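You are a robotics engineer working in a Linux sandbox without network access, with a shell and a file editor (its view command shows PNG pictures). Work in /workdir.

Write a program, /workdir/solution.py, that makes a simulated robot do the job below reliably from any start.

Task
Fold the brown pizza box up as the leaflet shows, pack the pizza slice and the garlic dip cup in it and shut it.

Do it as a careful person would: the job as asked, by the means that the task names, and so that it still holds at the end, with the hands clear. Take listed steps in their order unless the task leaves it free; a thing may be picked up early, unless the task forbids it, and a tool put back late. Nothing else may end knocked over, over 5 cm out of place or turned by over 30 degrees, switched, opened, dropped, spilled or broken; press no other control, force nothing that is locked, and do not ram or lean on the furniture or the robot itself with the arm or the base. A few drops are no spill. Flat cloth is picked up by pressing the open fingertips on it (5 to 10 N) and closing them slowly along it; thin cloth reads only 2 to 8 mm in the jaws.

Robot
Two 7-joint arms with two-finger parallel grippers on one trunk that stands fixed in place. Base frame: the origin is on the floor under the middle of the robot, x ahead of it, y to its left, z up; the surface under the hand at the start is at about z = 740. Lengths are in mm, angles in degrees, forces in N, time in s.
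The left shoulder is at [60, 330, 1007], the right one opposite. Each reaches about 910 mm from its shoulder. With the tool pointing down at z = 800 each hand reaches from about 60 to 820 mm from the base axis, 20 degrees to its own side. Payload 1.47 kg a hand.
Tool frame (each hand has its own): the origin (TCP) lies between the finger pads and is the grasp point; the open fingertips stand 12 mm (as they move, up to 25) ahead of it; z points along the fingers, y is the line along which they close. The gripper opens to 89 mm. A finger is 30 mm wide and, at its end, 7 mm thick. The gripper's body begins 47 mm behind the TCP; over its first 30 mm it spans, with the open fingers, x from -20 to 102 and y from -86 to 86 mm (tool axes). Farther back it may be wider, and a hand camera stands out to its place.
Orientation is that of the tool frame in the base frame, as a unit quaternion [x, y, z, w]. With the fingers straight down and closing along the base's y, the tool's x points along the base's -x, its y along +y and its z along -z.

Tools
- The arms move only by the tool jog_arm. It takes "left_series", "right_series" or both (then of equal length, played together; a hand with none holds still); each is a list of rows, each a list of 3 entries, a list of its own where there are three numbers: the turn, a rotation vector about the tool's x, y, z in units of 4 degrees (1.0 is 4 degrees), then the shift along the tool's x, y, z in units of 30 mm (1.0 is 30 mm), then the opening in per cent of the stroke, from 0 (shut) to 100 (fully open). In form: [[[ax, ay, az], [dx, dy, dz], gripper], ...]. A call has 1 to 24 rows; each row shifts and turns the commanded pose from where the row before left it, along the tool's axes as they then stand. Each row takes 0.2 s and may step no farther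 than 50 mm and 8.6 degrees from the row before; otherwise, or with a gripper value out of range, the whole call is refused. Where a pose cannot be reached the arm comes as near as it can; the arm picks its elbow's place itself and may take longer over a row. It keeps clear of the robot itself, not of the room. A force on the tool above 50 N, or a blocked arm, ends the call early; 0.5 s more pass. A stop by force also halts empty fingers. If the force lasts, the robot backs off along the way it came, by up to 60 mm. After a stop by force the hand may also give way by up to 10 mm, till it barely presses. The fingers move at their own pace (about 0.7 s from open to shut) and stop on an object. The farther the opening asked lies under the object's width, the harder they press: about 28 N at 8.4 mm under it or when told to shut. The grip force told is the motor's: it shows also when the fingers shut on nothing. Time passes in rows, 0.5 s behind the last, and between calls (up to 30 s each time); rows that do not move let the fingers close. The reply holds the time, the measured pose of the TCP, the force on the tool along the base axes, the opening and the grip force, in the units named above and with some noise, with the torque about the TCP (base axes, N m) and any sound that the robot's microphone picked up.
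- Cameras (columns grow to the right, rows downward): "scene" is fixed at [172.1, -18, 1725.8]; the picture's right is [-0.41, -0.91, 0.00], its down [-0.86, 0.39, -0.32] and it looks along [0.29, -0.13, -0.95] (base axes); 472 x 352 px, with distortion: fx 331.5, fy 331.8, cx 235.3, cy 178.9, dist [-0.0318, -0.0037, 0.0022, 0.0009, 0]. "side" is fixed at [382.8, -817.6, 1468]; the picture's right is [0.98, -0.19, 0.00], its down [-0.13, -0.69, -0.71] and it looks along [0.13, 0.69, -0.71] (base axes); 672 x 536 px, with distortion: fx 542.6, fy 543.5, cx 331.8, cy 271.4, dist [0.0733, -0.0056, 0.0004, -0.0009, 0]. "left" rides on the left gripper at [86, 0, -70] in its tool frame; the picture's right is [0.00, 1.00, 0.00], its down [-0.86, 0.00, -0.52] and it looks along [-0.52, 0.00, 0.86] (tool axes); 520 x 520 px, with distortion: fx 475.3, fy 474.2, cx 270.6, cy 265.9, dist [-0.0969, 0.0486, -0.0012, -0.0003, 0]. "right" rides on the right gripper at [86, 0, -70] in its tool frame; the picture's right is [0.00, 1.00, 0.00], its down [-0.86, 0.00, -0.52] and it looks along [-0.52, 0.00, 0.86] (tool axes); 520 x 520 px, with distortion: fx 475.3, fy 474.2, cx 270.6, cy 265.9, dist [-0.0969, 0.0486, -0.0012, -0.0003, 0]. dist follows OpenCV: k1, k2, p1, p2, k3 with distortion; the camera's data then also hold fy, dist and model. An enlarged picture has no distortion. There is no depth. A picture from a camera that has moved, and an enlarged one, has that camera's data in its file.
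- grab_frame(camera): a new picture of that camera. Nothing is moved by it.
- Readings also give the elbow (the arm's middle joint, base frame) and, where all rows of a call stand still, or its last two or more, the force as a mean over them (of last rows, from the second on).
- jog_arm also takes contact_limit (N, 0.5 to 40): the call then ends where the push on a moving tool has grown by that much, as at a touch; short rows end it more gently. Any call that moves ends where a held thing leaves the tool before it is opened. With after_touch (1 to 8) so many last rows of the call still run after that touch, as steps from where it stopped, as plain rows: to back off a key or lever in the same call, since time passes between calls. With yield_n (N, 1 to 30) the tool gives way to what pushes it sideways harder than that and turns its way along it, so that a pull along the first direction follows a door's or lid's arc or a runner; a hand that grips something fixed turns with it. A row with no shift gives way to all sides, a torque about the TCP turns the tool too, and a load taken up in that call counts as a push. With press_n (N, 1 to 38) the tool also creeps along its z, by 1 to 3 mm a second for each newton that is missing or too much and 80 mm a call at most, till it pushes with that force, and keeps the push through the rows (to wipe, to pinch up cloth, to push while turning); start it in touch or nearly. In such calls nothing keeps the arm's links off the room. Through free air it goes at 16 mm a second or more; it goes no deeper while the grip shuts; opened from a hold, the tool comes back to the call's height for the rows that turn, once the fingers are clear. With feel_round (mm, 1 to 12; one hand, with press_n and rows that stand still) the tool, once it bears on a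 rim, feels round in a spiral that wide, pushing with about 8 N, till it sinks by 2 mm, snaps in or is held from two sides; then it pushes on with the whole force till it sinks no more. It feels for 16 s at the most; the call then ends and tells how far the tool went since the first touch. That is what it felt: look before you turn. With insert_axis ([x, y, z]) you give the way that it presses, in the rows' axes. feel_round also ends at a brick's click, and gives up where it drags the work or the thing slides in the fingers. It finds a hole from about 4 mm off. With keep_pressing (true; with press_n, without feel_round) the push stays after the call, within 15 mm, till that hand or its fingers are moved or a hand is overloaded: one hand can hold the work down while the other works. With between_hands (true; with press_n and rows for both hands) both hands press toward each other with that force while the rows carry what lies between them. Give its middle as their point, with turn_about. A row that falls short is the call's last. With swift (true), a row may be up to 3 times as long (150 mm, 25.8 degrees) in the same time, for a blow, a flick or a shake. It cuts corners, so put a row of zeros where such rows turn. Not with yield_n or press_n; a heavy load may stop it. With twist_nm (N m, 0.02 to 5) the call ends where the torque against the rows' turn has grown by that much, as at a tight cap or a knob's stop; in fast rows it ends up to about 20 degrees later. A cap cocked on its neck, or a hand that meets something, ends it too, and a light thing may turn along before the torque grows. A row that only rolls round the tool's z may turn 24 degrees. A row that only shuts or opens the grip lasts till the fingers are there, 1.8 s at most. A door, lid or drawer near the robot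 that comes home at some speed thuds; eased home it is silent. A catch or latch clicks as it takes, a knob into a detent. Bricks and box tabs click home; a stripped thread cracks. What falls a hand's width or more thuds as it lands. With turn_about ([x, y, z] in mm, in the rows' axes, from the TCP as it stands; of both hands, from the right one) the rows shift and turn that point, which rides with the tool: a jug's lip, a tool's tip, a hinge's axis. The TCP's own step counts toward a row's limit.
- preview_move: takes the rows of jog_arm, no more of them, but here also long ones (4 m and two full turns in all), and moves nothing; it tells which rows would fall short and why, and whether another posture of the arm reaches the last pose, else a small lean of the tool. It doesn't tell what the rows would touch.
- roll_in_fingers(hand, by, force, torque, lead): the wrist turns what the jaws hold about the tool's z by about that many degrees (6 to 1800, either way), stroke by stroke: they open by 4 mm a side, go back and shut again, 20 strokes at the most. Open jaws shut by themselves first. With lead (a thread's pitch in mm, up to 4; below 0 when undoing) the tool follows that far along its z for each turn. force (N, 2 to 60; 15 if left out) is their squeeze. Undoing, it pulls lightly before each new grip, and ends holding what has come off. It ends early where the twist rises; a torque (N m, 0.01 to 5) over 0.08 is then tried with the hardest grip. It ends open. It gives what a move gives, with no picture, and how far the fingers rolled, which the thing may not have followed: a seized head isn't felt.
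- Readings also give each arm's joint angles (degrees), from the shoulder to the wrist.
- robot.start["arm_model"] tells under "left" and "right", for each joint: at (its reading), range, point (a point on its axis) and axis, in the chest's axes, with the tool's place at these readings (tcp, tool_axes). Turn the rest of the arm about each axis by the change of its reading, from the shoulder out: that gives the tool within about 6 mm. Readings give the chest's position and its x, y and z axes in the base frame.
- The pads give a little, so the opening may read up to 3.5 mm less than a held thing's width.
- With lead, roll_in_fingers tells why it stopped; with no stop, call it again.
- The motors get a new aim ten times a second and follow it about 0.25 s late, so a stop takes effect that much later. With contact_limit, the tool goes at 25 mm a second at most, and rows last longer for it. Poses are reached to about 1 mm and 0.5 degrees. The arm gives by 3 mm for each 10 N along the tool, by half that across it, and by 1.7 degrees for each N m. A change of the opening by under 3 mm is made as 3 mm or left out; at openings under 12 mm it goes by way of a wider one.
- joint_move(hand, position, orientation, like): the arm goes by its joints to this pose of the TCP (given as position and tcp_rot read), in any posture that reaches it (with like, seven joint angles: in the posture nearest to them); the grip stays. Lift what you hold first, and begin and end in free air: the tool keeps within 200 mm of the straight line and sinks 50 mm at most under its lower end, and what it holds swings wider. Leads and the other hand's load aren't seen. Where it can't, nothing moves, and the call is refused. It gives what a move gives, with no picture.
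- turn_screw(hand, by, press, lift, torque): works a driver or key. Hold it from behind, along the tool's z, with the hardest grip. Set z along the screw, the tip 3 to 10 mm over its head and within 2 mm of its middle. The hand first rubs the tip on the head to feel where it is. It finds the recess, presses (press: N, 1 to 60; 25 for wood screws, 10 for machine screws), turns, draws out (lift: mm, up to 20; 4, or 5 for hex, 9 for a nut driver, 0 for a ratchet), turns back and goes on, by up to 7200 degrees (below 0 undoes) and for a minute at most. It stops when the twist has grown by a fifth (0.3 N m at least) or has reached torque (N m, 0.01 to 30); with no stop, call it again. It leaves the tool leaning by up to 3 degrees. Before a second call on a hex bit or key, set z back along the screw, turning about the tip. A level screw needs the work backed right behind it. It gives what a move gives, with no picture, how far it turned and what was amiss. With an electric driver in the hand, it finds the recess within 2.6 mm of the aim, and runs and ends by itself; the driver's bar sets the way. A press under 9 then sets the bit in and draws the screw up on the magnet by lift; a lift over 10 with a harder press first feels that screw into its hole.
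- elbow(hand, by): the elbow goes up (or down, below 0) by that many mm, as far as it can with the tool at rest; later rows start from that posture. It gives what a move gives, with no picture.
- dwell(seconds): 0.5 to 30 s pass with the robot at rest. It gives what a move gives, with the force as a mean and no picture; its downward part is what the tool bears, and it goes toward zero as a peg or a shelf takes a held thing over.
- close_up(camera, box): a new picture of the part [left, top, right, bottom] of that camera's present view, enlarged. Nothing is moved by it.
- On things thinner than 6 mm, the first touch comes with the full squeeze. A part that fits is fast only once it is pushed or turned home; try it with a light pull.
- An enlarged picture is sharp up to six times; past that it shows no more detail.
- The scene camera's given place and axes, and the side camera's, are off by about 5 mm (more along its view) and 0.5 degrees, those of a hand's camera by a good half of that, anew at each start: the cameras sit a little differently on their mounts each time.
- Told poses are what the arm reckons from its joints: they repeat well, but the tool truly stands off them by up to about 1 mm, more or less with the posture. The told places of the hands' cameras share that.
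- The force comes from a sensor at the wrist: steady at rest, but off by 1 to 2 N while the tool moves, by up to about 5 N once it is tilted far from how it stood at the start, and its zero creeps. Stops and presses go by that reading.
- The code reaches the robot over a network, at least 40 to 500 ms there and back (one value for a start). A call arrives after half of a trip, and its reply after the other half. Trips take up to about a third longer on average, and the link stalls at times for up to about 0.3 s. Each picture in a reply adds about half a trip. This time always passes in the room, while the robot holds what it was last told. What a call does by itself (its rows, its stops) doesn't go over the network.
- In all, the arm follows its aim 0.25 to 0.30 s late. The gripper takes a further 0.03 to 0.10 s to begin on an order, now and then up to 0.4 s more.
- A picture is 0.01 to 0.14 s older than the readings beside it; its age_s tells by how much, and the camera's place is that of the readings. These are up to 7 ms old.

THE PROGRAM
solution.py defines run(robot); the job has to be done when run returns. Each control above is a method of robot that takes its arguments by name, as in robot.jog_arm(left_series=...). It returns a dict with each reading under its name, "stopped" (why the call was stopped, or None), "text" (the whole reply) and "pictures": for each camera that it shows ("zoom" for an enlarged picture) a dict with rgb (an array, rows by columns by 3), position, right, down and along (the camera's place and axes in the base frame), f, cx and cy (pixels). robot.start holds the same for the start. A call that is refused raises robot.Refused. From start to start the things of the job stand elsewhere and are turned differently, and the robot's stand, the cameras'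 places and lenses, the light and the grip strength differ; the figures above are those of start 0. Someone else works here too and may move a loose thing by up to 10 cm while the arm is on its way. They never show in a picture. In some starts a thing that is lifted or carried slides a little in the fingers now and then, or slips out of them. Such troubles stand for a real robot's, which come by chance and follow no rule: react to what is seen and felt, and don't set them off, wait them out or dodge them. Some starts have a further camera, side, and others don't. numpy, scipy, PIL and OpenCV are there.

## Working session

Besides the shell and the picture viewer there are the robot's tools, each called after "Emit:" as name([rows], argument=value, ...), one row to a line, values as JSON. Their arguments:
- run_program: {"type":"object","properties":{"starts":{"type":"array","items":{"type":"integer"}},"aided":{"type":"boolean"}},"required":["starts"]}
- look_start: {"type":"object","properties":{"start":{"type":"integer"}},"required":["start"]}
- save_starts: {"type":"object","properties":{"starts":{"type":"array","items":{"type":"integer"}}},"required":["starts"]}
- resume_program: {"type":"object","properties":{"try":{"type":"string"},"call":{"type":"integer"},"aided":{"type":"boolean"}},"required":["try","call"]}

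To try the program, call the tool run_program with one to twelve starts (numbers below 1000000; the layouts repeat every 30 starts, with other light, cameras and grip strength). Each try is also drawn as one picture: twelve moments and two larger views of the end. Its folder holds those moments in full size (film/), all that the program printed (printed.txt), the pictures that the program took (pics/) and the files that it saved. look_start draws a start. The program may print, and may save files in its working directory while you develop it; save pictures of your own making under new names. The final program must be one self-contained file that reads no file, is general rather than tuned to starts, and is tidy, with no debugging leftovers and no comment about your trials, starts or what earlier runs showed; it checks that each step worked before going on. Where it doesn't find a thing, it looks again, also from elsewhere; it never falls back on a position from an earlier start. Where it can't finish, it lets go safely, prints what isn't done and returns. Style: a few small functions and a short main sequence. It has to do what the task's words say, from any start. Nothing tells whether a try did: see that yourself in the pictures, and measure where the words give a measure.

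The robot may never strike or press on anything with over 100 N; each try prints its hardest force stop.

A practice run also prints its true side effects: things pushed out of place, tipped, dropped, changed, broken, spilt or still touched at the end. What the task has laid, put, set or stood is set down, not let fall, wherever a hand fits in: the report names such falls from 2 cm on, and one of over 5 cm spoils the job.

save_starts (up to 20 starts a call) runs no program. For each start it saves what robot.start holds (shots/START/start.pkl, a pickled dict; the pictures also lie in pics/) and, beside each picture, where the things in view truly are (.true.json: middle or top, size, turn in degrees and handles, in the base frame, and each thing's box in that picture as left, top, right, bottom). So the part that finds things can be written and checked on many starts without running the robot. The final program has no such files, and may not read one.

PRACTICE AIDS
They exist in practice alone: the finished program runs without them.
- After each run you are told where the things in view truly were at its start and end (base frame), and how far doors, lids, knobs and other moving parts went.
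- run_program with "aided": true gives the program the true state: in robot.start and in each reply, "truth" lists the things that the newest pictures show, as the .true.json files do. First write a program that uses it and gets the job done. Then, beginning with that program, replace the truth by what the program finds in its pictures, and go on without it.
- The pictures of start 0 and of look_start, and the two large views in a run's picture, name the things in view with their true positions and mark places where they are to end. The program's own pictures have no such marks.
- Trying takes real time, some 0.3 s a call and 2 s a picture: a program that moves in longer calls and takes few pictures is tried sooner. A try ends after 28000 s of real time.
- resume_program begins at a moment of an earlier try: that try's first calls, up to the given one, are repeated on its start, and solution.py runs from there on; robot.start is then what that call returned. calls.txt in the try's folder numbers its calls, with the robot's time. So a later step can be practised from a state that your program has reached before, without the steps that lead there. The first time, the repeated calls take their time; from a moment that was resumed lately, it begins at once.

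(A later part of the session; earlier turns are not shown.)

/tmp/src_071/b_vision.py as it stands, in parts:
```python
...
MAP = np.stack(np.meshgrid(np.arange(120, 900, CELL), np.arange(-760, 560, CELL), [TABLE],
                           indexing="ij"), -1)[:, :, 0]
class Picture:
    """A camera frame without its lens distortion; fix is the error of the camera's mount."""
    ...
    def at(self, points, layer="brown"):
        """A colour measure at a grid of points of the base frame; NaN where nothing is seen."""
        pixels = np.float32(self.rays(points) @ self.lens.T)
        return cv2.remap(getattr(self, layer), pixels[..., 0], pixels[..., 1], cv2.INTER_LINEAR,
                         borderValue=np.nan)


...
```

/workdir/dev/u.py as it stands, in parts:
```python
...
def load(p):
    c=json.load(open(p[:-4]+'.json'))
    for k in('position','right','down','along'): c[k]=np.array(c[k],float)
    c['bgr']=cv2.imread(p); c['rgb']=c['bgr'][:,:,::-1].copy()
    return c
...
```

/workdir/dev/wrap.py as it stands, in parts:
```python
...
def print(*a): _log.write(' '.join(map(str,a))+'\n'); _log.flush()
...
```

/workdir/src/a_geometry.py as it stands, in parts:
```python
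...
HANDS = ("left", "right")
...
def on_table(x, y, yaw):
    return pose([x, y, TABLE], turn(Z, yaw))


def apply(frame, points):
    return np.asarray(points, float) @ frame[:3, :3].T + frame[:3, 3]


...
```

```bash
cd /workdir; cat src/c_rig.py
```

```text
# ---------------------------------------------------------------- the robot

INWARD = {"left": -Y, "right": Y}
CAMERA = vec(86, 0, -70)  # in the tool frame; it looks straight down when the hand leans by LEVEL
LEVEL = 31
FINGERTIPS = vec(-15, 0, 24)  # in the tool frame: the corners that bear on the card
OVER_TRAY = vec(0, 20, 300)  # from here a camera sees the whole tray


class Rig:
    """The robot, and what it knows of the box. A waypoint is a pose and an opening."""

    def __init__(self, robot):
        self.robot, self.reading = robot, dict(robot.start)
        self.box, self.flat = on_table(*IDEAL, 0), set(PANELS)
        self.fix = {hand: np.zeros(6) for hand in HANDS}
        self.aim = {hand: (self.measured(hand), min(self.width(hand), STROKE)) for hand in HANDS}
        self.holding, self.load = (), 0 * Z  # which hand pins the card, and where; the force on it
        self.pinned = False  # whether the box was seen since that hand came down
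        self.heard = ""

    def call(self, control, **arguments):
        try:
            reply = getattr(self.robot, control)(**arguments)
        except self.robot.Refused as refusal:
            raise Trouble(f"{control} was refused: {refusal}") from None
        self.reading.update(reply)
        self.heard += "".join(line for line in reply["text"].splitlines() if line.startswith("heard"))
        self.note(control, reply)  #D
        return reply

    def lying(self):
        """The panels that lie on the table: once the back wall is folded, the lid does so only if pinned."""
        if "lid" in self.flat or self.holding:
            return self.flat | {"lid"}
        return self.flat - {"wings", "flap"}

    def measured(self, hand):
        return pose(self.reading[hand + "_position"],
                    Rotation.from_quat(self.reading[hand + "_tcp_rot"]).as_matrix())

    def point(self, hand, tip):
        """Where a point of the tool is."""
        return apply(inv(self.box) @ self.measured(hand), tip)

    def force(self, hand):
        return self.reading[hand + "_wrist_force"] @ self.box[:3, :3]

    def width(self, hand):
        return self.reading[hand + "_grip_width"]

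    def here(self, hand, shift=(0, 0, 0), width=None):
        """The waypoint that the hand was last sent to, shifted or with another opening."""
        frame, opening = self.aim[hand]
        return pose(shift) @ inv(self.box) @ frame, opening if width is None else width

    def move(self, ways, step=40, swing=8, loaded=False, jolts=2, **options):
        """Take each hand through its waypoints. Returns whether a touch ended the move."""
        legs = {hand: [self.aim[hand]] for hand in ways}
        for hand, way in ways.items():
            for frame, width in way:
                start, opening = legs[hand][-1]
                poses = glide(start, self.box @ frame, step, swing)
                legs[hand] += zip(poses, np.linspace(opening, width, len(poses) + 1)[1:])
        row, rows = 1, max(map(len, legs.values()))
        while row < rows:
            parts = {hand: (leg + leg[-1:] * rows)[row:min(row + 24, rows)] for hand, leg in legs.items()}
            reply = self.call("jog_arm", **options, **{
                hand + "_series": series(self.aim[hand][0], part) for hand, part in parts.items()})
            stopped = reply["stopped"]
            done = int(re.search(r"row (\d+)", stopped)[1]) if stopped and "row " in stopped else 24
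            for hand, part in parts.items():
                frame, width = part[:done][-1]
                self.aim[hand] = (self.measured(hand) if stopped or "press_n" in options else frame), width
                if "out of reach" in reply["text"] and norm((self.measured(hand) - frame)[:3, 3]) > 8:
                    self.aim[hand] = self.measured(hand), width
                    raise Trouble(f"the {hand} arm does not reach")
            if stopped and "as much as was asked" in stopped:
                return True
            if stopped and jolts and any(hand in stopped for hand in set(self.holding[:1]) - set(ways)):
                print("   JOLT")  #D
                self.settle(self.holding[0])  # a jolt of the card has made the pinning hand give way
                self.bear()
                rest = {hand: [(inv(self.box) @ frame, width) for frame, width in leg[row + done - 1:] or leg[-1:]]
                        for hand, leg in legs.items()}
                return self.move(rest, step, swing, loaded, jolts - 1, **options)
            if stopped and (loaded or "left the tool" not in stopped):
                raise Trouble(stopped)
            row += done
        return False

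    def go(self, hand, *way, **options):
        return self.move({hand: way}, **options)

    def ease(self, hand, *way, limit=20, **options):
        """A move in touch with the card, which must not meet much resistance."""
        if self.go(hand, *way, contact_limit=limit, **options):
            self.show("RESIST", hand)  #D
            raise Trouble(f"something resists the {hand} hand")

    def nudge(self, hand, shift, **options):
        return self.go(hand, self.here(hand, shift), **options)

    def grip(self, hand, width):
        self.go(hand, *[self.here(hand, width=width)] * 4)

    def wait(self, seconds):
        self.call("dwell", seconds=seconds)

    def settle(self, hand):
        """In free air the hand is where it was sent: reckon on from there."""
        self.aim[hand] = self.measured(hand), self.aim[hand][1]

    def picture(self, hand):
        data = self.call("grab_frame", camera=hand)["pictures"][hand]
        self.settle(hand)
        return Picture(data, self.fix[hand])

    def give(self, hand, tip):
        """How far a point of the tool yields to a force (3 x 3, mm per N): joints, then wrist."""
        model, chain, levers = self.robot.start["arm_model"][hand], np.eye(4), []
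        tool = self.measured(hand)
        point = apply(tool, tip) - self.reading["chest position"]
        for place, axis, angle, start in zip(model["point"], model["axis"],
                                             self.reading[hand + "_joint angles"], model["at"]):
            levers.append(np.cross(chain[:3, :3] @ axis, point - apply(chain, place)))
            axes = turn(axis, angle - start)
            chain = chain @ pose(place - axes @ place, axes)
        levers, offset = np.array(levers), tool[:3, :3] @ tip
        joints = levers.T @ np.diag([.3, .9, 1.6, 1, 0, 1.8, 3.2]) @ levers * 1e-6
        wrist = (.127 * np.eye(3) + .116 * np.outer(tool[:3, 2], tool[:3, 2])
                 + 19e-6 * (offset @ offset * np.eye(3) - np.outer(offset, offset)))
        return self.box[:3, :3].T @ (joints + wrist) @ self.box[:3, :3]

    def push(self, hand, tip, shift, force):
        """Shift a point of the tool while bringing the force on it to force."""
        self.nudge(hand, shift - self.give(hand, tip) @ (force - self.force(hand)), step=3)

    def bear(self):
        """Bring the force on the pinning hand to its load, and keep it there."""
        hand = self.holding[0]
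        give = self.give(hand, FINGERTIPS)
        force = self.load * min(1, 29 / norm(give @ self.load))  # an arm that yields farther counts as blocked
        axis = give @ force / norm(give @ force)  # the way in which the arm yields to that force
        for _ in range(3):
            shift = give @ (self.force(hand) - force)
            self.go(hand, *[self.here(hand, shift - axis * (shift @ axis))] * 5, step=3, press_n=force @ axis,
                    insert_axis=(-axis @ self.here(hand)[0][:3, :3]).tolist(), keep_pressing=True)
            self.show("hold", hand)  #D
            if norm(self.force(hand) - force) < 3:
                break


def series(start, waypoints):
    """Rows for jog_arm."""
    rows = []
    for frame, width in waypoints:
        step, start = inv(start) @ frame, frame
        rows.append([(rotvec(step) / 4).tolist(), (step[:3, 3] / 30).tolist(),
                     float(np.clip(100 * width / STROKE, 0, 100))])
    return rows


def view(eye, side, lean=LEVEL):
    """The waypoint that puts a hand's camera at eye."""
    axes = facing(side, lean)
    return pose(eye - axes @ CAMERA, axes), STROKE


# ---------------------------------------------------------------- finding and placing the box

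POSTURE = {"left": [25, 0, -30, 80, 30, 100, -90], "right": [60, -5, -60, 70, 20, 105, -90]}


def go_high(rig, hand, x=500, y=0):
    """Take a hand straight up, then by its joints to a lookout, in the arm's usual posture."""
    frame, _ = view(vec(x, y + (200 if hand == "left" else -330), TABLE + 600), INWARD[hand])
    with suppress(Trouble):  # as high as the wrist allows
        rig.nudge(hand, Z * max(0, TABLE + 380 - rig.aim[hand][0][2, 3]))
    with suppress(Trouble):  # else it goes there straight
        rig.call("joint_move", hand=hand, position=frame[:3, 3].tolist(), like=POSTURE[hand],
                 orientation=Rotation.from_matrix(frame[:3, :3]).as_quat().tolist())
        rig.aim[hand] = frame, rig.aim[hand][1]
    rig.go(hand, *[(inv(rig.box) @ frame, STROKE)] * 4)


def survey(rig):
    """Look over the table from high up and find the box; returns the pictures."""
    let_go(rig, *rig.holding[:1])
    pictures = []
    for x, y in ((500, 0), (420, 90), (540, -50)):
        for hand in HANDS:
            go_high(rig, hand, x, y)
        pictures += [rig.picture(hand) for hand in HANDS]
        box = find_box(table_map(pictures, "brown"), rig.flat | {"lid"})
        if box is not None:
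            box, support = fit_box(pictures, box, rig.lying(), (16, 8, 5))
            if support > 10:
                rig.box = box
                rig.state(f"survey {support:.0f}")  #D
                return pictures
    raise Trouble("the box is not to be seen")


def locate(rig, hand, eye, side=None, lean=LEVEL):
    """Look down from eye and correct the box frame; returns the picture."""
    if rig.reading[hand + "_joint angles"][5] < 0:  # the wrist has flipped over
        print("   flipped", hand)  #D
        go_high(rig, hand)
    for shift in (0 * Z, 50 * Z):
        rig.go(hand, view(eye + shift, INWARD[hand] if side is None else side, lean))
        picture = rig.picture(hand)
        support = 0
        if rig.pinned:
            box, support = fit_box([picture], rig.box, rig.lying(), doubt=(3, 3, .5))
        if support <= 6:
            box, support = fit_box([picture], rig.box, rig.lying(), (16, 8, 4, 2))
        if support > 6:
            rig.box, rig.pinned = box, bool(rig.holding)
        rig.state(f"{'locate' if support > 6 else 'MISSED'} {support:.0f}")  #D
        if support > 6 or rig.pinned:
            return picture
    raise Trouble("the box is not where it was")


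def calibrate(rig):
    """Work out how the hand cameras sit, from views of the flat blank with the hands turned."""
    pictures = []
    for left, right in ((view(vec(0, 110, 300), -Y), view(vec(0, -240, 300), Y)),
                        (view(vec(110, 120, 270), X, 8), view(vec(110, -230, 270), X, 8)),
                        (view(vec(0, 190, 250), -Y, 55), view(vec(0, -300, 250), Y, 55))):
        rig.move({"left": [left], "right": [right]})
        pictures += [rig.picture(hand) for hand in HANDS]
    box, support = fit_box(pictures, rig.box, rig.flat, (12, 6, 3, 2), fixes=list(rig.fix.values()))
    if support < 150:
        for fix in rig.fix.values():
            fix[:] = 0
        raise Trouble("the blank is not where it was")
    rig.box = box
    rig.state(f"calib {support:.0f} {rig.fix}")  #D


def touch_down(rig, hand, y, width, lean):
    """Set both fingertips on the card, on the box's middle line."""
    axes = facing(INWARD[hand], lean)
    rig.go(hand, finger([0, y, 130], axes, width, None, -1), finger([0, y, 80], axes, width, None, -1))
    rig.ease(hand, finger([0, y, 10], axes, width, None, -1), limit=5)
    if not rig.nudge(hand, -18 * Z, step=3, contact_limit=3):
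        raise Trouble("no card under the fingers")


def press(rig, ways, **options):
    """Bear down lightly with both hands, which must lean alike, through their waypoints."""
    rig.move(ways, press_n=9, insert_axis=(-rig.aim["left"][0][2, :3]).tolist(), **options)


def let_go(rig, *hands):
    """Take hands off the card without dragging it along."""
    rig.holding, rig.pinned = (), False
    for hand in hands:
        rig.nudge(hand, rig.give(hand, FINGERTIPS) @ rig.force(hand) + 2 * Z, step=3)
        rig.nudge(hand, 70 * Z, step=8)
        rig.settle(hand)
        rig.nudge(hand, 40 * Z)


def make_room(rig):
    """Slide the box under the fingertips of both hands to where they can work on it."""
    spots = {"right": -260, "left": 125 if "front wall" in rig.flat else 35}  # far apart, to turn it
    for attempt in range(7):
        odd = table_map(survey(rig), "odd")
        shift = inv(rig.box) @ best_place(odd, rig.box, rig.flat)
        if norm(shift[:3, 3]) < 16 + 4 * attempt and norm(rotvec(shift)) < 5 + attempt:
            return
        travel = max(norm(apply(shift, y * Y) - y * Y) for y in spots.values())
        share = min(1.25, 180 / travel)  # the card lags behind the fingers
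        shift = pose(share * shift[:3, 3], turn(Z, share * rotvec(shift)[2]))
        locate(rig, "right", vec(0, -220, 330))
        for hand, y in spots.items():
            touch_down(rig, hand, y, 50, 40)
        press(rig, {hand: [rig.here(hand)] * 3 for hand in HANDS})
        rig.show("press")  #D
        press(rig, {hand: [(shift @ rig.here(hand)[0], 50)] for hand in HANDS}, step=8.5, swing=2.5)
        rig.show("slid")  #D
        rig.box = rig.box @ shift
        let_go(rig, *HANDS)
        rig.state("slid", "right")  #D
    raise Trouble("the box does not slide")


def hold(rig, hand, y, force, width=44, lean=45):
    """Have a hand pin the card to the table, till that force acts on it; sideways it braces the card."""
    if rig.holding != (hand, y):
        release(rig)
        touch_down(rig, hand, y, width, lean)
    rig.holding, rig.load = (hand, y), force
    rig.bear()


def release(rig):
    """Let go of the card and draw both hands back to their own ends of it."""
    let_go(rig, *rig.holding[:1])
    rig.move({"left": [view(vec(0, 130, 300), -Y)], "right": [view(vec(0, -330, 330), Y)]})
```

```bash
cd /workdir; cat src/d_fold.py
```

```text
# ---------------------------------------------------------------- folding

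GRIP, BRACE = 16, 6  # how hard a pad is pressed on an edge, and how hard the other hand bears against that


def upward(angle):
    """The way along a panel of the front that is raised by angle."""
    return vec(0, *cos_sin(angle))


def standing(rig, picture, hinge, out, length):
    """The angle of a raised panel, seen from its inner side: where its edge begins to hide the table."""
    angles = np.arange(30, 126)
    c, s = (part[:, None, None] for part in cos_sin(angles))
    edge = hinge + np.arange(-20, 21, 5)[:, None] * np.cross(out, Z)
    edge = edge + length * (c * out + s * Z) + CARD / 2 * (s * out + (1 - c) * Z)
    hidden = (picture.at(apply(rig.box, edge)) > BROWN - .1).mean(1) > .5
    return int(angles[hidden.argmax()])


def lift(rig, hand, hinge, out, length, axes, top):
    """Raise a flat panel by the grip of a pad pressed against its edge; it springs part way back."""
    tip = fingertip(axes, STROKE, out, -1)
    gap = 24 if length == WALL else 44  # as near the pin as the hands fit: a push far off it turns the card
    closer = (rig.holding[1] - gap - hinge[1]) * abs(out[0]) * Y

    def beside(height, shift=closer):
        return finger(hinge + shift + (length + 6) * out + height * Z, axes, STROKE, out, -1)

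    rig.go(hand, beside(90), beside(35))
    rig.ease(hand, beside(6), limit=4)
    zero = rig.force(hand)
    rig.nudge(hand, -9 * Z, step=2, contact_limit=2)
    ground = rig.point(hand, tip)[2]
    rig.nudge(hand, -7 * out - Z, step=3)
    for _ in range(5):
        if (rig.force(hand) - zero) @ out > GRIP - 1 or (rig.point(hand, tip) - hinge) @ out < length - 8:
            break
        rig.push(hand, tip, -out, zero + GRIP * out + 2 * Z)
    print(f" lift z0={ground:.1f} at={(rig.point(hand, tip) - hinge) @ out - length:.1f} F0={zero} F={rig.force(hand) - zero}")  #D
    for _ in range(10):
        angle = np.degrees(np.arcsin(np.clip((rig.point(hand, tip)[2] - ground) / length, 0, 1)))
        gripped = (rig.force(hand) - zero) @ out > 2
        if angle > top or not gripped:
            break
        (c0, s0), (c, s) = cos_sin(angle), cos_sin(angle + 8)
        bend = min(240, 18 * (angle + 8)) / length
        rig.push(hand, tip, length * ((c - c0) * out + (s - s0) * Z),
                 zero + (GRIP * c + bend * s) * out + (GRIP * s - bend * c) * Z)
        print(f"  z={rig.point(hand, tip)[2] - ground:.1f} F={rig.force(hand) - zero} {_angles(rig)}")  #D
    rig.go(hand, beside(max(8, rig.point(hand, tip)[2] - 5)), beside(10, 0 * Y), beside(ground + 2, 0 * Y), step=5)
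    rig.settle(hand)
    rig.state("released")  #D
    return gripped


def raise_edge(rig, hand, hinge, out, length, axes, top, flat=True):
    """Lift a flat panel, feel for its edge again and swing it up steeply; the pad cannot slide on it."""
    if not any(lift(rig, hand, hinge, out, length, axes, top) for _ in range(1 + flat)) and flat:
        raise Trouble("the panel's edge slips off the finger")
    rig.nudge(hand, -22 * out, step=3, contact_limit=2.5)
    rig.show("edge", hand)  #D
    c0, s0 = cos_sin(14)
    rig.ease(hand, *[rig.here(hand, (length * (c - c0) - 1.5) * out + length * (s - s0) * Z)
                     for c, s in map(cos_sin, range(14, 69, 6))], step=6, limit=25)
    rig.show("hook", hand)  #D


def crease(rig, hinge, out, length, axes, eye, bend, wanted, width=STROKE):
    """Fold a flat panel over with the right hand, so far that it springs back to the wanted angle."""
    radius, axes = length - 8, turn(np.cross(out, Z), -2) @ axes

    def behind(angle, above=0):
        c, s = cos_sin(angle)
        reach, height = ((length * c, length * s - 9) if angle <= 90
                         else (radius * c, radius * s + CARD / 2 * (1 - c)))
        return finger(hinge + (reach + CARD / 2 * s - 2) * out + (height + above) * Z, axes, width, out, -1)

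    for attempt in range(4):
        angle = standing(rig, locate(rig, "right", eye), hinge, out, length)
        print("   standing", angle)  #D
        if angle >= wanted:
            return
        if attempt == 3:
            raise Trouble("the panel does not stay up")
        if angle > 60:
            bend += 5
            rig.go("right", behind(35, 70), behind(35))
        else:
            raise_edge(rig, "right", hinge, out, length, axes, 30)
        rig.ease("right", *map(behind, range(75, min(bend, 136), 8)), step=6, limit=25)
        for angle in np.linspace(min(bend, 135), bend, 6)[1:]:
            rig.go("right", *[behind(angle)] * 2, step=3)
            rig.show(f" {angle:.0f}", "right")  #D
            if norm(rig.force("right")) > 24:
                break
        rig.wait(4)
        rig.show("bent", "right")  #D
        rig.go("right", *map(behind, np.linspace(bend - 15, 60, 6)), step=12)
        rig.nudge("right", 10 * out + 50 * Z)


def fold_side(rig, sx):
    hold(rig, "left", 35, 32 * Z - BRACE * sx * X, width=36, lean=42)
    rig.flat -= {"sides", "front ears", "back ears"}
    crease(rig, vec(86.5 * sx, -25, 0), sx * X, WALL, facing(Y, 42), vec(0, -150, 300), 162, 80)


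def fold_ear(rig, sx, sy):
    """Sweep an ear round with one finger while the other backs the side wall."""
    hand, holder, bend = ("left", "right", 146) if sy > 0 else ("right", "left", 152)
    corner, inward, axes = vec(86.5 * sx, 88.5 * sy, 0), -sx * X, facing(INWARD[hand], 25)
    eye = vec(0, 120, 300) if sy > 0 else vec(0, -170, 300)

    def behind(angle, height=36, radius=35):
        c, s = cos_sin(angle)
        across = radius * s - CARD / 2 * c - 5 * np.clip((100 - angle) / 20, 0, 1)
        width = np.interp(angle, [0, 70, 100, bend], [30, 60, 60, 35 * cos_sin(bend)[1] + CARD])
        return finger(corner + across * inward + (radius * c + CARD / 2 * s) * sy * Y + height * Z,
                      axes, width, inward, 1)

    hold(rig, holder, -60 if sy > 0 else 15, 34 * Z)
    locate(rig, hand, eye)
    rig.go(hand, behind(-65, 110, 45), behind(-65, 36, 45))
    rig.ease(hand, *map(behind, np.linspace(-50, bend, 20)), step=7)
    rig.wait(3)
    rig.show("ear", hand)  #D
    rig.go(hand, *map(behind, np.linspace(bend - 15, 70, 5)), behind(70, 90), step=12)
    outside = [[corner - out * inward + along * sy * Y + 30 * Z for out in (2, 8, 14)] for along in (20, 30, 40)]
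    if (locate(rig, hand, eye).at(apply(rig.box, outside)) > BROWN).mean() > .25:
        raise Trouble("the ear still stands out")


def on_inner_wall(wall, fold, reach):
    """A point on the inner wall's outer face; fold is the sum of the two creases at the wall's top."""
    return (vec(-12, 91.5, CARD / 2) + WALL * upward(wall) + 6 * upward(wall + np.clip(fold - 24, fold / 3, 96))
            + reach * upward(wall + fold) + CARD / 2 * upward(wall + fold - 90))


def pinched(wall, tilt, radius=WALL + 6, width=0):
    """The waypoint that holds the inner wall by its root, radius from the front wall's foot."""
    root = vec(-12, 91.5, CARD / 2) + radius * upward(wall)
    return finger(root + 7 * upward(90 + tilt), turn(X, tilt) @ facing(X, 20), width, None, -1)


def raise_front_wall(rig):
    """Lift the end of the front strip, pinch it and carry the wall up against the ears."""
    hold(rig, "right", -60, 34 * Z - BRACE * Y)
    locate(rig, "left", vec(70, 130, 280), X, 16)
    rig.flat -= {"inner wall"}
    raise_edge(rig, "left", vec(-12, 143, 0), Y, 50, turn(X, -2) @ facing(X, 20), 46, "front wall" in rig.flat)
    rig.ease("left", pinched(24, -20, 64, 16), pinched(2, -20, 49, 16), step=4, limit=25)
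    rig.show("hooked", "left")  #D
    rig.go("left", *[pinched(2, -20, 54)] * 4)
    rig.show("pinched", "left")  #D
    if rig.width("left") < .5:
        raise Trouble("the front wall is not between the fingers")
    rig.flat -= {"front wall"}
    radius = crease_wall_top(rig)
    rig.ease("left", *[pinched(wall, 20, radius - wall / 30) for wall in range(42, 91, 6)], step=6, limit=25)
    rig.wait(3)
    rig.show("up", "left")  #D
    rig.go("left", *[pinched(wall, 10, radius - 3) for wall in (75, 60)], step=5)
    rig.grip("left", 50)
    rig.go("left", finger([-12, 125, 125], facing(X, 20), 50))
    rig.state("creased")  #D


def crease_wall_top(rig):
    """Tilt the pinched inner wall in while pushing along the front wall: that bends the outer of the two
    creases between them. Returns how far the pinched root then is from the front wall's foot."""
    radius = WALL + 6
    for wall, tilt, force in ((8, -20, 8), (12, -15, 16), (14, -5, 22), (16, 5, 25), (18, 15, 27), (20, 25, 29),
                              (22, 30, 30), (26, 30, 30), (32, 30, 30), (36, 25, 0)):
        lag = rig.give("left", FINGERTIPS) @ upward(wall) * force
        rig.go("left", *[(pose(-lag) @ pinched(wall, tilt, radius)[0], 0)] * 3, step=4, swing=4)
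        root = rig.point("left", FINGERTIPS) - 7 * upward(90 + tilt)
        radius = max(WALL - 12, (root - 91.5 * Y) @ upward(wall))
        rig.show(f"{wall} {radius:.1f}", "left")  #D
    return radius


def roll_front_wall(rig):
    """Straddle the wall, roll the inner wall over the ears and press its tabs into the slots."""
    axes, tilt = facing(X, 20), 12

    def rolling(wall, fold):
        place = on_inner_wall(wall, fold, np.interp(fold, [100, 125, 160], [30, 38, 44]))
        lean = np.interp(wall + fold, [160, 190, 248], [-32, -15, tilt])
        gap, across, out = vec(0, 93.3, 0) + WALL * upward(wall) - place, upward(lean), upward(wall - 90)
        width = max(gap @ across, gap @ out / (across @ out), 42 * (wall < 70))
        return finger(place, turn(X, lean) @ axes, width, -Y, -1)

    hold(rig, "right", -60, 34 * Z)
    locate(rig, "left", vec(70, 55, 300), X, 16)
    rig.go("left", finger([-14, 150, 110], turn(X, -32) @ axes, 42, -Y, -1), rolling(40, 45))
    rig.heard = ""
    for wall, fold in ((56, 70), (63, 94), (75, 83), (87, 72), (87, 90), (87, 105), (87, 120), (88, 132), (88, 145), (89, 158)):
        rig.ease("left", rolling(wall, fold), step=4, limit=25)
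        rig.show(f"{wall} {fold}", "left")  #D
    across, span = upward(tilt), rig.here("left")[1]
    for _ in range(6):
        width = rig.here("left")[1] - 4
        closed = max(width + 2, rig.width("left") - 4)
        rig.go("left", *[rig.here("left", across * (span - closed) / 2, width)] * 3)
        rig.show(f"w{width:.0f}", "left")  #D
        span = closed
    rig.grip("left", 35)
    rig.show("open", "left")  #D
    rig.nudge("left", 60 * Z)
    above = [finger([-14, 88.5, z], facing(X, 10), 0, None, -1) for z in (70, 70, 70, 58)]
    rig.go("left", *above)
    rig.nudge("left", -12 * Z, step=2, contact_limit=3)
    for _ in range(4):
        rig.show("top", "left")  #D
        if rig.heard.count("click") >= 2:
            break
        rig.nudge("left", -2.5 * Z)
        rig.wait(1)
    rig.nudge("left", 80 * Z)
    if "click" not in rig.heard:
        raise Trouble("the tabs do not click in")
    rig.flat -= {"slots"}


def raise_back_wall(rig):
    """Swing the tray up by its front wall, which folds the back wall on to the ears, and lay it down again."""
    def by_front_wall(angle, width=0, above=0):
        swing = pose([0, -91.5, CARD], turn(X, angle)) @ pose([0, 91.5, -CARD / 2])
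        return swing @ finger([-14, 88.5, 24 + above], facing(X, 15), width, None, -1)[0], width

    release(rig)
    locate(rig, "left", OVER_TRAY)
    rig.move({"left": [view(vec(0, 330, 330), -Y)], "right": [by_front_wall(0, 36, 150)]})
    rig.go("right", by_front_wall(0, 36, 45))
    rig.ease("right", by_front_wall(0, 36), limit=6)
    rig.grip("right", 0)
    rig.show("pinch", "right")  #D
    if not 5 < rig.width("right") < 14:
        raise Trouble("the front wall is not between the fingers")
    rig.flat -= {"lid"}
    rig.ease("right", *map(by_front_wall, range(5, 91, 5)), step=9, limit=15)
    rig.wait(4)
    rig.show("upright", "right")  #D
    rig.state("up", "left")  #D
    if rig.width("right") < 5:
        raise Trouble("the front wall has slipped out")
    rig.go("right", *map(by_front_wall, range(85, -1, -5)), step=16)
    rig.grip("right", 36)
    rig.go("right", by_front_wall(0, 36, 150))


def pin_lid(rig, out):
    """Press the slanting lid down on the table, braced toward out; the tray tips up meanwhile."""
    if not rig.holding:
        release(rig)
        locate(rig, "left", OVER_TRAY)
    hold(rig, "left", -178, 32 * Z - BRACE * out, width=36, lean=42)


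def fold_wing(rig, sx):
    pin_lid(rig, sx * X)
    rig.flat -= {"wings"}
    crease(rig, vec(83 * sx, -240, 0), sx * X, 40, facing(Y, 42), vec(0, -310, 300), 165, 88)


def fold_flap(rig):
    pin_lid(rig, -Y)
    crease(rig, vec(-30, -312, 0), -Y, 41, facing(X, 20), vec(0, -310, 300), 115, 58, width=30)
    rig.flat -= {"flap"}
    release(rig)
```

```bash
cd /workdir; cat src/e_pack.py src/f_main.py; cat dev/wrap.py dev/t1.py; cat rs.sh tr.sh lg.sh mg.sh
```

```text
# ---------------------------------------------------------------- packing and shutting

SHOULDER = vec(60, 330, TABLE)  # the spot under the left one, in the base frame
CARRY = 85  # how high the food is lifted: it clears the walls even if it tilts in the fingers


def heading(azimuth):
    return vec(*cos_sin(azimuth), 0)


def seek(rig, name):
    """Look over the table for a food; returns its frame in the base frame."""
    for x, y in ((510, 0), (540, -130), (420, 110)):
        go_high(rig, "left", x, y)
        spot = find_food(rig.picture("left"), rig.box, name)
        if spot is not None:
            return spot
    raise Trouble(f"the {name} is not to be seen")


def pick(rig, name):
    """Grip a food from above; returns its frame, with x toward the camera, and the hand's pose."""
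    spot, size = seek(rig, name), FOOD[name]["size"]
    for _ in range(5):
        place, away = apply(inv(rig.box), spot[:3, 3]), (spot[:3, 3] - SHOULDER) @ rig.box[:3, :3]
        outward = np.degrees(np.arctan2(away[1], away[0]))
        azimuth = outward - 20
        if size[0] > size[1]:
            azimuth = outward + (rotvec(inv(rig.box) @ spot)[2] - outward + 140) % 180 - 140
        side, lean = heading(np.clip(azimuth, outward - 50, outward + 30)), np.clip(norm(away) / 6 - 33, 5, LEVEL)
        rig.go("left", view(place + 260 * (Z + np.radians(LEVEL - lean) * side), side, lean))
        seen = find_food(rig.picture("left"), rig.box, name)
        last, spot = spot, seek(rig, name) if seen is None else seen
        rig.food(name, spot)  #D
        if seen is not None and norm((spot - last)[:3, 3]) < 3:
            break
    else:
        raise Trouble(f"the {name} does not keep still")
    axes = turn(np.cross(away, Z), np.clip((norm(away) - 680) / 4, 0, 25)) @ facing(heading(azimuth), 0)
    place, tip = apply(inv(rig.box), spot[:3, 3]), fingertip(axes, size[1])
    low = pose(place + (4 + 15 * abs(axes[2, 0]) + size[1] / 2 * abs(axes[2, 1])) * Z - axes @ tip, axes)
    rig.go("left", (pose(80 * Z) @ low, size[1] + 20))
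    seen = find_food(rig.picture("left"), rig.box, name)
    if seen is None or norm((seen - spot)[:3, 3]) > 12:
        raise Trouble(f"the {name} has moved")
    rig.go("left", (pose(28 * Z) @ low, size[1] + 20))
    rig.ease("left", (low, size[1] + 20), limit=4)
    rig.grip("left", FOOD[name]["opening"])
    rig.wait(.5)
    rig.show(f"grip {rig.reading['left_grip_force']}", "left")  #D
    if rig.reading["left_grip_force"] < 1:
        raise Trouble(f"the {name} is not between the fingers")
    return pose(place, turn(Z, azimuth)), low


def packed(rig, name):
    """Whether a food lies in the box, clear of the walls."""
    seen = find_packed(locate(rig, "left", OVER_TRAY), rig.box, name)
    rig.food(name, None)  #D
    print("   seen", len(seen), seen.mean(0) if len(seen) else "")  #D
    return len(seen) > 150 and abs(seen[:, :2]).max() < 78


def pack(rig, name):
    """Carry a food over the front wall and set it down in the box."""
    if packed(rig, name):
        return
    food = FOOD[name]
    spot, low = pick(rig, name)
    goal, grasp = vec(*food["place"], CARD), inv(spot) @ low
    entry, start = vec(goal[0], 160, CARD), rotvec(spot)[2]
    way = [(spot[:3, 3] + t * (entry - spot[:3, 3]), start + t * (food["azimuth"] - start)) for t in (0, .5, 1)]
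    way = [(pose(place + CARRY * Z, turn(Z, azimuth)) @ grasp, food["opening"])
           for place, azimuth in way + [(goal, food["azimuth"])]]
    try:
        rig.go("left", *way, step=20, swing=6, loaded=True)
        rig.show(f"over {rig.reading['left_grip_force']}", "left")  #D
        rig.picture("left")  #D
        rig.food(name, None)  #D
    finally:
        rig.nudge("left", (low[2, 3] + CARD - rig.here("left")[0][2, 3]) * Z, step=4, contact_limit=3)
        rig.show(f"down {rig.reading['left_grip_force']}", "left")  #D
        rig.grip("left", food["size"][1] + 10)
        rig.nudge("left", 90 * Z, step=15)
    if not packed(rig, name):
        raise Trouble(f"the {name} is not in the box")


def along(angle):
    """The way from the back hinge to the lid's end, when that is raised by angle."""
    c, s = cos_sin(angle)
    return vec(0, -c, s)


def on_lid(wall, lid, reach, flap=0, beyond=0):
    """A point on the outside, reach along the lid and beyond along the flap, at these fold angles."""
    return (vec(0, -91.5, CARD / 2) + WALL * along(wall) + reach * along(wall + lid)
            + beyond * along(wall + lid + flap) + CARD / 2 * along(wall + lid + flap - 90))


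def shut(rig):
    """The right hand brings the lid over from behind; the left tucks the flap in and presses it home."""
    def behind(wall, lid, reach, off=0):
        axes, out = facing(Y, 60 - lid / 5), along(wall + lid - 90)
        return finger(on_lid(wall, lid, reach) + out * (off + 15 * abs(axes[:, 0] @ out)), axes, 50)

    def stop(y, z):
        return finger([0, y, z], facing(-Y, 50), 50, None, 1)

    def tuck(lid, flap, beyond=23, off=0):
        return finger(on_lid(90, lid, 172, flap, beyond) + off * along(lid + flap), facing(-Y, 30), 50, None, 1)

    def on_top(lid, above=0):
        return finger(on_lid(90, lid, 160) + above * Z, facing(-Y, 35), 50, None, -1)

    def lower(left, lid):
        jammed = rig.move({"left": [left], "right": [behind(90, lid, 50)]}, step=4, contact_limit=12)
        rig.show(f"lower{lid}")  #D
        if jammed:
            raise Trouble("the lid jams")

    locate(rig, "left", OVER_TRAY)
    rig.move({"left": [stop(135, 110), stop(105, 42)],
              "right": [finger([0, -350, 220], facing(Y, 30), 50), finger([0, -340, 60], facing(Y, 60), 50)]})
    rig.ease("left", stop(94, 42), limit=6)
    rig.go("right", behind(25, 0, 150, 10))
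    rig.go("right", *[behind(wall, 0, 150) for wall in range(30, 86, 5)], step=20)
    rig.show("90")  #D
    rig.go("right", behind(88, 0, 50), step=15)
    rig.go("right", *[behind(90, lid, 50) for lid in range(10, 71, 5)], step=4)
    rig.show("70")  #D
    rig.nudge("left", 30 * Y)
    rig.go("left", tuck(68, 55, off=30), tuck(68, 55, off=10))
    rig.go("left", *[tuck(70, flap) for flap in (70, 85, 100, 118)], step=4)
    rig.show("tuck")  #D
    for lid, flap, beyond in ((75, 116, 21), (79, 112, 18), (82, 110, 11), (84, 106, 6)):
        lower(tuck(lid, flap, beyond), lid + 4)
    rig.nudge("left", vec(0, 20, 8), step=5)
    rig.go("left", rig.here("left", vec(0, 10, 50)), on_top(81, 8))
    rig.show("out")  #D
    for lid in (86, 90):
        lower(on_top(lid), lid + 2)
    rig.go("left", on_top(95), step=4, contact_limit=8)
    rig.nudge("left", -2 * Z)
    rig.wait(5)
    rig.show(f"top {rig.point('left', FINGERTIPS)[2]:.1f}")  #D
    if rig.point("left", FINGERTIPS)[2] > WALL + 3:
        raise Trouble("the lid does not go home")
    rig.nudge("left", 30 * Z, step=8)
    rig.nudge("right", 4 * Z)
    rig.nudge("right", vec(0, -20, 60))
    release(rig)
    rig.wait(10)
    locate(rig, "left", OVER_TRAY)
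    rig.go("right", view(vec(0, -150, 250), Y, 65))
    gap = [[(x, 86, z) for x in range(-60, 61, 10)] for z in (WALL + 14, WALL + 18)]
    seen = rig.picture("right").at(apply(rig.box, gap))
    rig.state(f"end {seen.mean(1)}")  #D
    if (seen > BROWN).mean() > .5:
        raise Trouble("the lid stands open")
    release(rig)


# ---------------------------------------------------------------- the job

STEPS = [
    ("make room", make_room), ("calibrate the cameras", calibrate),
    ("near side wall", fold_side, -1), ("far side wall", fold_side, 1),
    ("near front ear", fold_ear, -1, 1), ("far front ear", fold_ear, 1, 1),
    ("front wall", raise_front_wall), ("inner wall", roll_front_wall), ("make room for the lid", make_room),
    ("near back ear", fold_ear, -1, -1), ("far back ear", fold_ear, 1, -1),
    ("back wall", raise_back_wall),
    ("near wing", fold_wing, -1), ("far wing", fold_wing, 1), ("lid flap", fold_flap),
    ("pack the slice", pack, "pizza slice"), ("pack the cup", pack, "dip cup"), ("shut the lid", shut),
]


def back_off(rig):
    """Open the hands where they are and lift them clear, the one that pins the card last."""
    holder = rig.holding[:1]
    for hand in set(HANDS) - set(holder):
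        rig.settle(hand)
        rig.grip(hand, min(rig.width(hand) + 20, STROKE))
        rig.nudge(hand, max(0, 200 - rig.here(hand)[0][2, 3]) * Z, step=10)
    let_go(rig, *holder)


def recover(rig):
    """Find the box afresh, and bring it back if it has been moved."""
    before = rig.box
    with suppress(Trouble):  # a raised lid hides the outline; the step then looks from near by
        survey(rig)
    if norm((rig.box - before)[:3, 3]) > 25 and "lid" in rig.flat:
        make_room(rig)


def manage(rig, name, step, *arguments):
    """Do a step, in up to three attempts; returns whether it worked."""
    for attempt in range(3):
        try:
            if attempt:
                recover(rig)
            step(rig, *arguments)
            return True
        except Trouble as trouble:
            print(f"{name}: {trouble}")
            rig.state("TROUBLE")  #D
            with suppress(Trouble):
                back_off(rig)
    return False


def run(robot):
    rig = Rig(robot)
    for number, step in enumerate(STEPS):
        if not manage(rig, *step):
            print("Not done:", ", ".join(name for name, *_ in STEPS[number:]))
            return
    print("The box is folded, packed and shut.")

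# ---- dev wrapper
np.set_printoptions(precision=1,suppress=True,linewidth=200)
import pickle as _pk, traceback as _tb
_log=open('log.txt','w'); _q=open('q.txt','w')
def print(*a): _log.write(' '.join(map(str,a))+'\n'); _log.flush()
_AB={'right side':'Rs','left side':'Ls','right front ear':'Rfe','left front ear':'Lfe','front wall':'fw','wall top':'wt','inner wall':'iw','right back ear':'Rbe','left back ear':'Lbe','back wall':'bw','lid':'lid','right lid wing':'Rw','left lid wing':'Lw','lid flap':'fl'}
def _note(s,control,r,count=True):
    if not hasattr(s,'things'): s.things={}; s.n=0; s.fresh=[]
    s.n+=count
    for l in r.get('text','').split('\n'):
        if any(k in l for k in('heard','short','thud')): print('   >>',l[:160])
    if r.get('stopped') and 'as much as' not in r['stopped'] and 'left the tool' not in r['stopped']: print('   stopped:',r['stopped'][:110])
    t=r.get('truth') or []
    if isinstance(t,dict): t=t.get('things',[])
    for x in t: s.things[x['name'].replace('brown pizza box ','')]=x
    s.fresh=[x['name'].replace('brown pizza box ','') for x in t]
    _q.write(f"{s.n} {control} {s.reading['left_joint angles']} {s.reading['right_joint angles']} {s.reading['left_position']} {s.reading['left_tcp_rot']} {s.reading['right_position']} {s.reading['right_tcp_rot']} {s.reading['left_wrist_force']} {s.reading['right_wrist_force']}\n"); _q.flush()
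    if control=='grab_frame':
        for cam,p in r['pictures'].items():
            _pk.dump(dict(pic={k:v for k,v in p.items() if k!='rgb'},box=s.box,flat=set(s.flat),fix={h:v.copy() for h,v in s.fix.items()},truth=t,cam=cam),open(f'g_{s.n:03d}.pkl','wb'))
            cv2.imwrite(f'g_{s.n:03d}.png',p['rgb'][:,:,::-1])
def _angles(s): return ' '.join(f"{a}={s.things[n]['now']:.0f}" for n,a in _AB.items() if n in s.fresh and abs(s.things[n]['now'])>.5)
def _state(s,tag='',cam=None):
    if cam: s.call('grab_frame',camera=cam)
    b=s.things.get('brown pizza box'); o=''
    if b:
        c=apply(inv(s.box),b['centre']); yaw=(b['yaw']-rotvec(s.box)[2])%360-180
        o=f"box{c[:2]} yaw{yaw:.1f}"+(f" tilt{b['tilt']}" if b['tilt'] else '')+('' if 'brown pizza box' in s.fresh else '(stale)')
    print(f"{tag:10s} #{s.n} t={s.reading['time_s']:.0f} {o} | {_angles(s)}")
def _show(s,tag='',*hands):
    o=f"{tag:10s}"
    for h in hands or HANDS:
        e=(s.measured(h)-s.aim[h][0])[:3,3]@s.box[:3,:3]
        o+=f" {h[0].upper()} p{s.point(h,vec(0,0,0))} e{e} F{s.force(h)} g{s.width(h):.1f}"
    print(o,'|',_angles(s))
def _snap(s,cam,name,centre=(0,0,20),size=200):
    if cam not in CAMS: CAMS[cam]=s.call('grab_frame',camera=cam)['pictures'][cam]
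    c=CAMS[cam]; d=apply(s.box,centre)-c['position']; z=d@c['along']; u=c['cx']+c['f']*(d@c['right'])/z; v=c['cy']+c['f']*(d@c['down'])/z; w=size*c['f']/z; H,W=c['rgb'].shape[:2]
    c=s.call('close_up',camera=cam,box=[int(max(0,u-w)),int(max(0,v-.8*w)),int(min(W,u+w)),int(min(H,v+.8*w))])['pictures']['zoom']
    cv2.imwrite(f'snap_{s.n:03d}{name}.png',c['rgb'][:,:,::-1]); s.state(name)
CAMS={}
Rig.note,Rig.state,Rig.show,Rig.snap=_note,_state,_show,_snap
_init=Rig.__init__
def _new(s,robot):
    if 'arm_model' not in robot.start: robot.start['arm_model']=MODEL
    CAMS.update({k:v for k,v in (robot.start.get('pictures') or {}).items() if k in('scene','side')})
    _init(s,robot); s.note('start',robot.start,False)
Rig.__init__=_new

def _food(s,name,spot):
    t=s.things.get('garlic dip cup' if 'cup' in name else name); o=''
    if t: o=f"true(box){apply(inv(s.box),t['centre'])} yaw{(t['yaw']+90-rotvec(s.box)[2])%180:.0f} tilt{t['tilt']}"
    if t and spot is not None: o+=f" err{(spot[:2,3]-t['centre'][:2])} {(rotvec(spot)[2]-t['yaw'])%180-90:.1f}"
    print(f"food #{s.n} {name} {'-' if spot is None else ''} {o}")
Rig.food=_food
def _save(s,k):
    print(f"STEP {k} {STEPS[k][0] if k<len(STEPS) else ''} #{s.n} t={s.reading['time_s']:.0f} at {s.box[:2,3]} {rotvec(s.box)[2]:.0f}")
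    _pk.dump(dict(k=k,n=s.n,t=float(s.reading['time_s']),box=s.box.tolist(),flat=sorted(s.flat),fix={h:v.tolist() for h,v in s.fix.items()},holding=s.holding,pinned=s.pinned,aim={h:(v[0].tolist(),float(v[1])) for h,v in s.aim.items()}),open(f'st_{k:02d}.pkl','wb'))
def _load(s,d):
    if isinstance(d,list): d=min(d,key=lambda d:sum(norm(np.array(v[0])[:3,3]-s.measured(h)[:3,3]) for h,v in d['aim'].items())+abs(d.get('t',s.reading['time_s'])-s.reading['time_s']))
    s.n=d['n']; s.box=np.array(d['box']); s.flat=set(d['flat']); s.fix={h:np.array(v) for h,v in d['fix'].items()}; s.holding=tuple(d['holding']); s.pinned=d['pinned']; s.aim.update({h:(np.array(v[0]),v[1]) for h,v in d['aim'].items()}); return d['k']
STATE=None; UNTIL=99

def run(robot):
    rig=Rig(robot); k0=_load(rig,STATE) if STATE else 0
    try:
        for k in range(k0,min(UNTIL,len(STEPS))):
            _save(rig,k)
            if not manage(rig,*STEPS[k]): print('FAILED',k); return
        _save(rig,k+1)
    except Exception: print(_tb.format_exc())
#!/bin/bash
# ./rs.sh <until> <run dir>:<step> ...: dev build that resumes at a step
cd /workdir; ./mk.sh ${T:-dev/t1.py}; python3 - "$@" <<'P'
import pickle,sys,re
L=[]
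for a in sys.argv[2:]:
    r,k,*x=a.split(':'); d=pickle.load(open(f'runs/{r}/st_{int(k):02d}.pkl','rb'))
    if 't' not in d: d['t']=float(re.search(rf"STEP {k} .* t=(\d+)",open(f'runs/{r}/log.txt').read())[1])
    if x: d.update(n=int(x[0]),holding=(),pinned=False,aim={},flat=sorted(set(d['flat'])-set(x[1:])))
    L.append(d); print('resume',r,'call',d['n'])
open('solution.py','a').write('STATE=%r\nUNTIL=%s\n'%(L,sys.argv[1]))
P
#!/bin/bash
# ./tr.sh <run no>: troubles of each start of a run
cd /workdir; for d in runs/$1_start*; do echo "== $d: $(grep -c . $d/log.txt) lines; $(grep STEP $d/log.txt | tail -1)"; grep -n "^[a-z][a-z ]*: \|JOLT\|MISSED [0-24-9]\|FAILED\|RESIST\|flipped\|Error\|>> .*meet\|thud\|stopped\|^end" $d/log.txt | cut -c1-${W:-170} | head -${N:-14}; done
#!/bin/bash
# ./lg.sh <start> [run]  condensed log
cd /workdir; d=$(ls -d runs/${2:-*}_start$1 | tail -1); echo "== $d"; cat $d/log.txt | grep -v '^    [ a-zA-Z~^_]*[~^(.]\|Traceback\|_save(rig\|in run$' | sed -E 's/np.(float|int)(64|32)//g; s/[RL]s=(89|9[01]) ?//g; s/[RL][fb]e=(8[6-9]|9[0-3]|-[0-9]+) ?//g; s/ fw=(89|90|91) wt=(8[5-9]|9[0-5]) iw=(8[5-9]|9[0-5])//; s/  +/ /g; s/\[ /[/g; s/ \]/]/g; s/File "[^"]*", //; s/ e\[-?0. -?0. -?0.\]//g' | cut -c1-200
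#!/bin/bash
# ./mg.sh <start> <from> <to> [run]: montage of grabbed pictures
cd /workdir; python3 -c "
import cv2,glob,numpy as np,os
d=sorted(glob.glob('runs/${4:-*}_start$1'))[-1]
f=sorted(glob.glob(d+'/g_*.png'))[$2:$3]
W=${W:-330}
im=[cv2.putText(cv2.resize(cv2.convertScaleAbs(cv2.imread(x),alpha=1.4),(W,W),interpolation=cv2.INTER_AREA),os.path.basename(x)[2:5],(4,16),0,.55,(0,255,255),1) for x in f]
C=min(4,len(im))
while len(im)%C: im.append(0*im[0])
cv2.imwrite('pics/m.png',np.vstack([np.hstack(im[k:k+C]) for k in range(0,len(im),C)]))"
```

```bash
cd /workdir; ls runs | wc -l; ls -d runs/07* runs/06[5-9]* | tr '\n' ' '; ls runs/077_start34 | head -30; python3 -c "
import pickle
d=pickle.load(open('shots/34/start.pkl','rb'))
print(d.keys()); print({k:(v.keys()) for k,v in d['pictures'].items()})
"; ls shots/34 shots/34/pics
```

```text
116
runs/065_start16 runs/066_start16 runs/067_start28 runs/068_start0 runs/068_start10 runs/068_start16 runs/068_start21 runs/068_start28 runs/068_start7 runs/069_start28 runs/070_start28 runs/071_start0 runs/071_start10 runs/071_start16 runs/071_start21 runs/071_start28 runs/071_start7 runs/072_start7 runs/073_start21 runs/074_start0 runs/074_start10 runs/074_start14 runs/074_start20 runs/074_start26 runs/074_start28 runs/075_start14 runs/076_start14 runs/077_start31 runs/077_start33 runs/077_start34 runs/077_start35 runs/077_start36 runs/077_start38 runs/077_start39 runs/077_start41 calls.txt
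film
film.png
g_007.pkl
g_007.png
g_008.pkl
g_008.png
g_010.pkl
g_010.png
g_025.pkl
g_025.png
g_032.pkl
g_032.png
g_033.pkl
g_033.png
g_035.pkl
g_035.png
g_036.pkl
g_036.png
g_038.pkl
g_038.png
g_039.pkl
g_039.png
g_041.pkl
g_041.png
g_042.pkl
g_042.png
g_050.pkl
g_050.png
g_074.pkl
dict_keys(['stopped', 'text', 'time_s', 'left_position', 'left_tcp_rot', 'left_wrist_force', 'left_torque', 'left_grip_width', 'left_grip_force', 'left_joint angles', 'left_elbow', 'right_position', 'right_tcp_rot', 'right_wrist_force', 'right_torque', 'right_grip_width', 'right_grip_force', 'right_joint angles', 'right_elbow', 'chest position', 'chest axes', 'pictures', 'arm_model'])
{'scene': dict_keys(['position', 'right', 'down', 'along', 'f', 'cx', 'cy', 'fy', 'dist', 'model', 'age_s', 'rgb']), 'right': dict_keys(['position', 'right', 'down', 'along', 'f', 'cx', 'cy', 'fy', 'dist', 'model', 'age_s', 'rgb']), 'left': dict_keys(['position', 'right', 'down', 'along', 'f', 'cx', 'cy', 'fy', 'dist', 'model', 'age_s', 'rgb']), 'side': dict_keys(['position', 'right', 'down', 'along', 'f', 'cx', 'cy', 'fy', 'dist', 'model', 'age_s', 'rgb'])}
shots/34:
pics
start.pkl

shots/34/pics:
000_left.json
000_left.png
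000_left.true.json
000_right.json
000_right.png
000_right.true.json
000_scene.json
000_scene.png
000_scene.true.json
000_side.json
000_side.png
000_side.true.json
```

```bash
cd /workdir; cat > dev/wb.py <<'E'
import pickle,json,glob,sys
exec(open('src/a_geometry.py').read()+open('src/b_vision.py').read())
np.set_printoptions(precision=2,suppress=True,linewidth=200)
rows=[]
for s in range(130):
    d=pickle.load(open(f'shots/{s}/start.pkl','rb'))
    t=json.load(open(f'shots/{s}/pics/000_scene.true.json'))
    if isinstance(t,dict): t=t['things']
    b=[x for x in t if x['name']=='brown pizza box'][0]
    box=on_table(*b['centre'][:2],b['yaw']-180)
    for h in HANDS:
        p=d['pictures'][h]; P=Picture(p,np.zeros(6))
        rgb=cv2.undistort(np.float32(p['rgb']),P.lens,np.float32(p['dist'])); rgb=cv2.GaussianBlur(rgb,(0,0),.8)+4
        P.r,P.g,P.b=[np.where(np.isnan(P.brown),np.nan,rgb[...,k]).astype('f') for k in range(3)]
        loc=apply(inv(box),MAP)
        on=(abs(loc[...,0])<70)&(loc[...,1]>-290)&(loc[...,1]<70)
        L={k:P.at(MAP,k) for k in('brown','green','r','g','b')}
        ok=np.isfinite(L['brown'])
        reg=ok&(MAP[...,0]>300)&(MAP[...,0]<750)&(abs(MAP[...,1]+100)<400)&((abs(loc[...,0])>150)|(loc[...,1]>210)|(loc[...,1]<-370))
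        r=[s,h=='left',reg.sum(),(on&ok).sum()]
        if reg.sum()>300:
            v=L['brown'][reg]; q=np.percentile(v,15); m=reg&(abs(L['brown']-q)<.12)
            r+=[np.median(L[k][m]) for k in L]
        else: r+=[np.nan]*5
        r+=[np.median(L[k][on&ok]) if (on&ok).sum()>100 else np.nan for k in L]
        rows.append(r)
R=np.array(rows,float); np.save('/tmp/wb.npy',R)
print('table brown,green,r,g,b | card brown,green,r,g,b')
for q in (0,2,10,50,90,98,100): print(q,np.nanpercentile(R[:,4:],q,0))
D=R[:,9:11]-R[:,4:6]
for q in (0,2,10,50,90,98,100): print(q,np.nanpercentile(D,q,0))
med=np.nanmedian(R,0)
for r in R:
    if abs(r[4]-med[4])>.17 or abs(r[5]-med[5])>.08 or abs(r[9]-med[9])>.17 or abs(r[10]-med[10])>.08: print(r)
E
python3 dev/wb.py
```

```text
table brown,green,r,g,b | card brown,green,r,g,b
0 [ -0.35  -0.09  77.02  84.43  86.86   0.43   0.01 101.01  78.67  55.73]
2 [ -0.28  -0.04  81.73  89.66  95.09   0.51   0.02 109.74  83.76  58.69]
10 [ -0.24  -0.03  88.59  96.32 105.08   0.55   0.03 116.36  89.73  62.77]
50 [ -0.16  -0.01 103.79 111.44 121.41   0.62   0.04 140.51 107.36  74.56]
90 [ -0.1    0.01 118.57 129.27 142.89   0.69   0.06 167.67 131.96  94.03]
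98 [ -0.06   0.02 139.23 150.73 163.78   0.71   0.08 192.5  144.19 102.61]
100 [  0.42   0.04 173.52 177.62 188.73   0.72   0.1  213.21 163.15 114.11]
0 [0.38 0.03]
2 [0.72 0.05]
10 [0.76 0.05]
50 [0.79 0.05]
90 [0.81 0.06]
98 [0.82 0.07]
100 [0.83 0.07]
[  34.      1.   7368.      0.      0.42   -0.09  132.32   98.     86.86     nan     nan     nan     nan     nan]
[  82.      1.   5216.     67.      0.03   -0.05   93.61   87.7    90.16     nan     nan     nan     nan     nan]
[  92.      0.   1616.   2637.      0.23    0.02  142.71  130.51  113.88    0.6     0.05  114.47   89.37   62.7 ]
[  97.      0.   4570.   3149.     -0.35    0.04  104.4   129.46  148.87    0.43    0.1   150.23  133.08   97.6 ]
```

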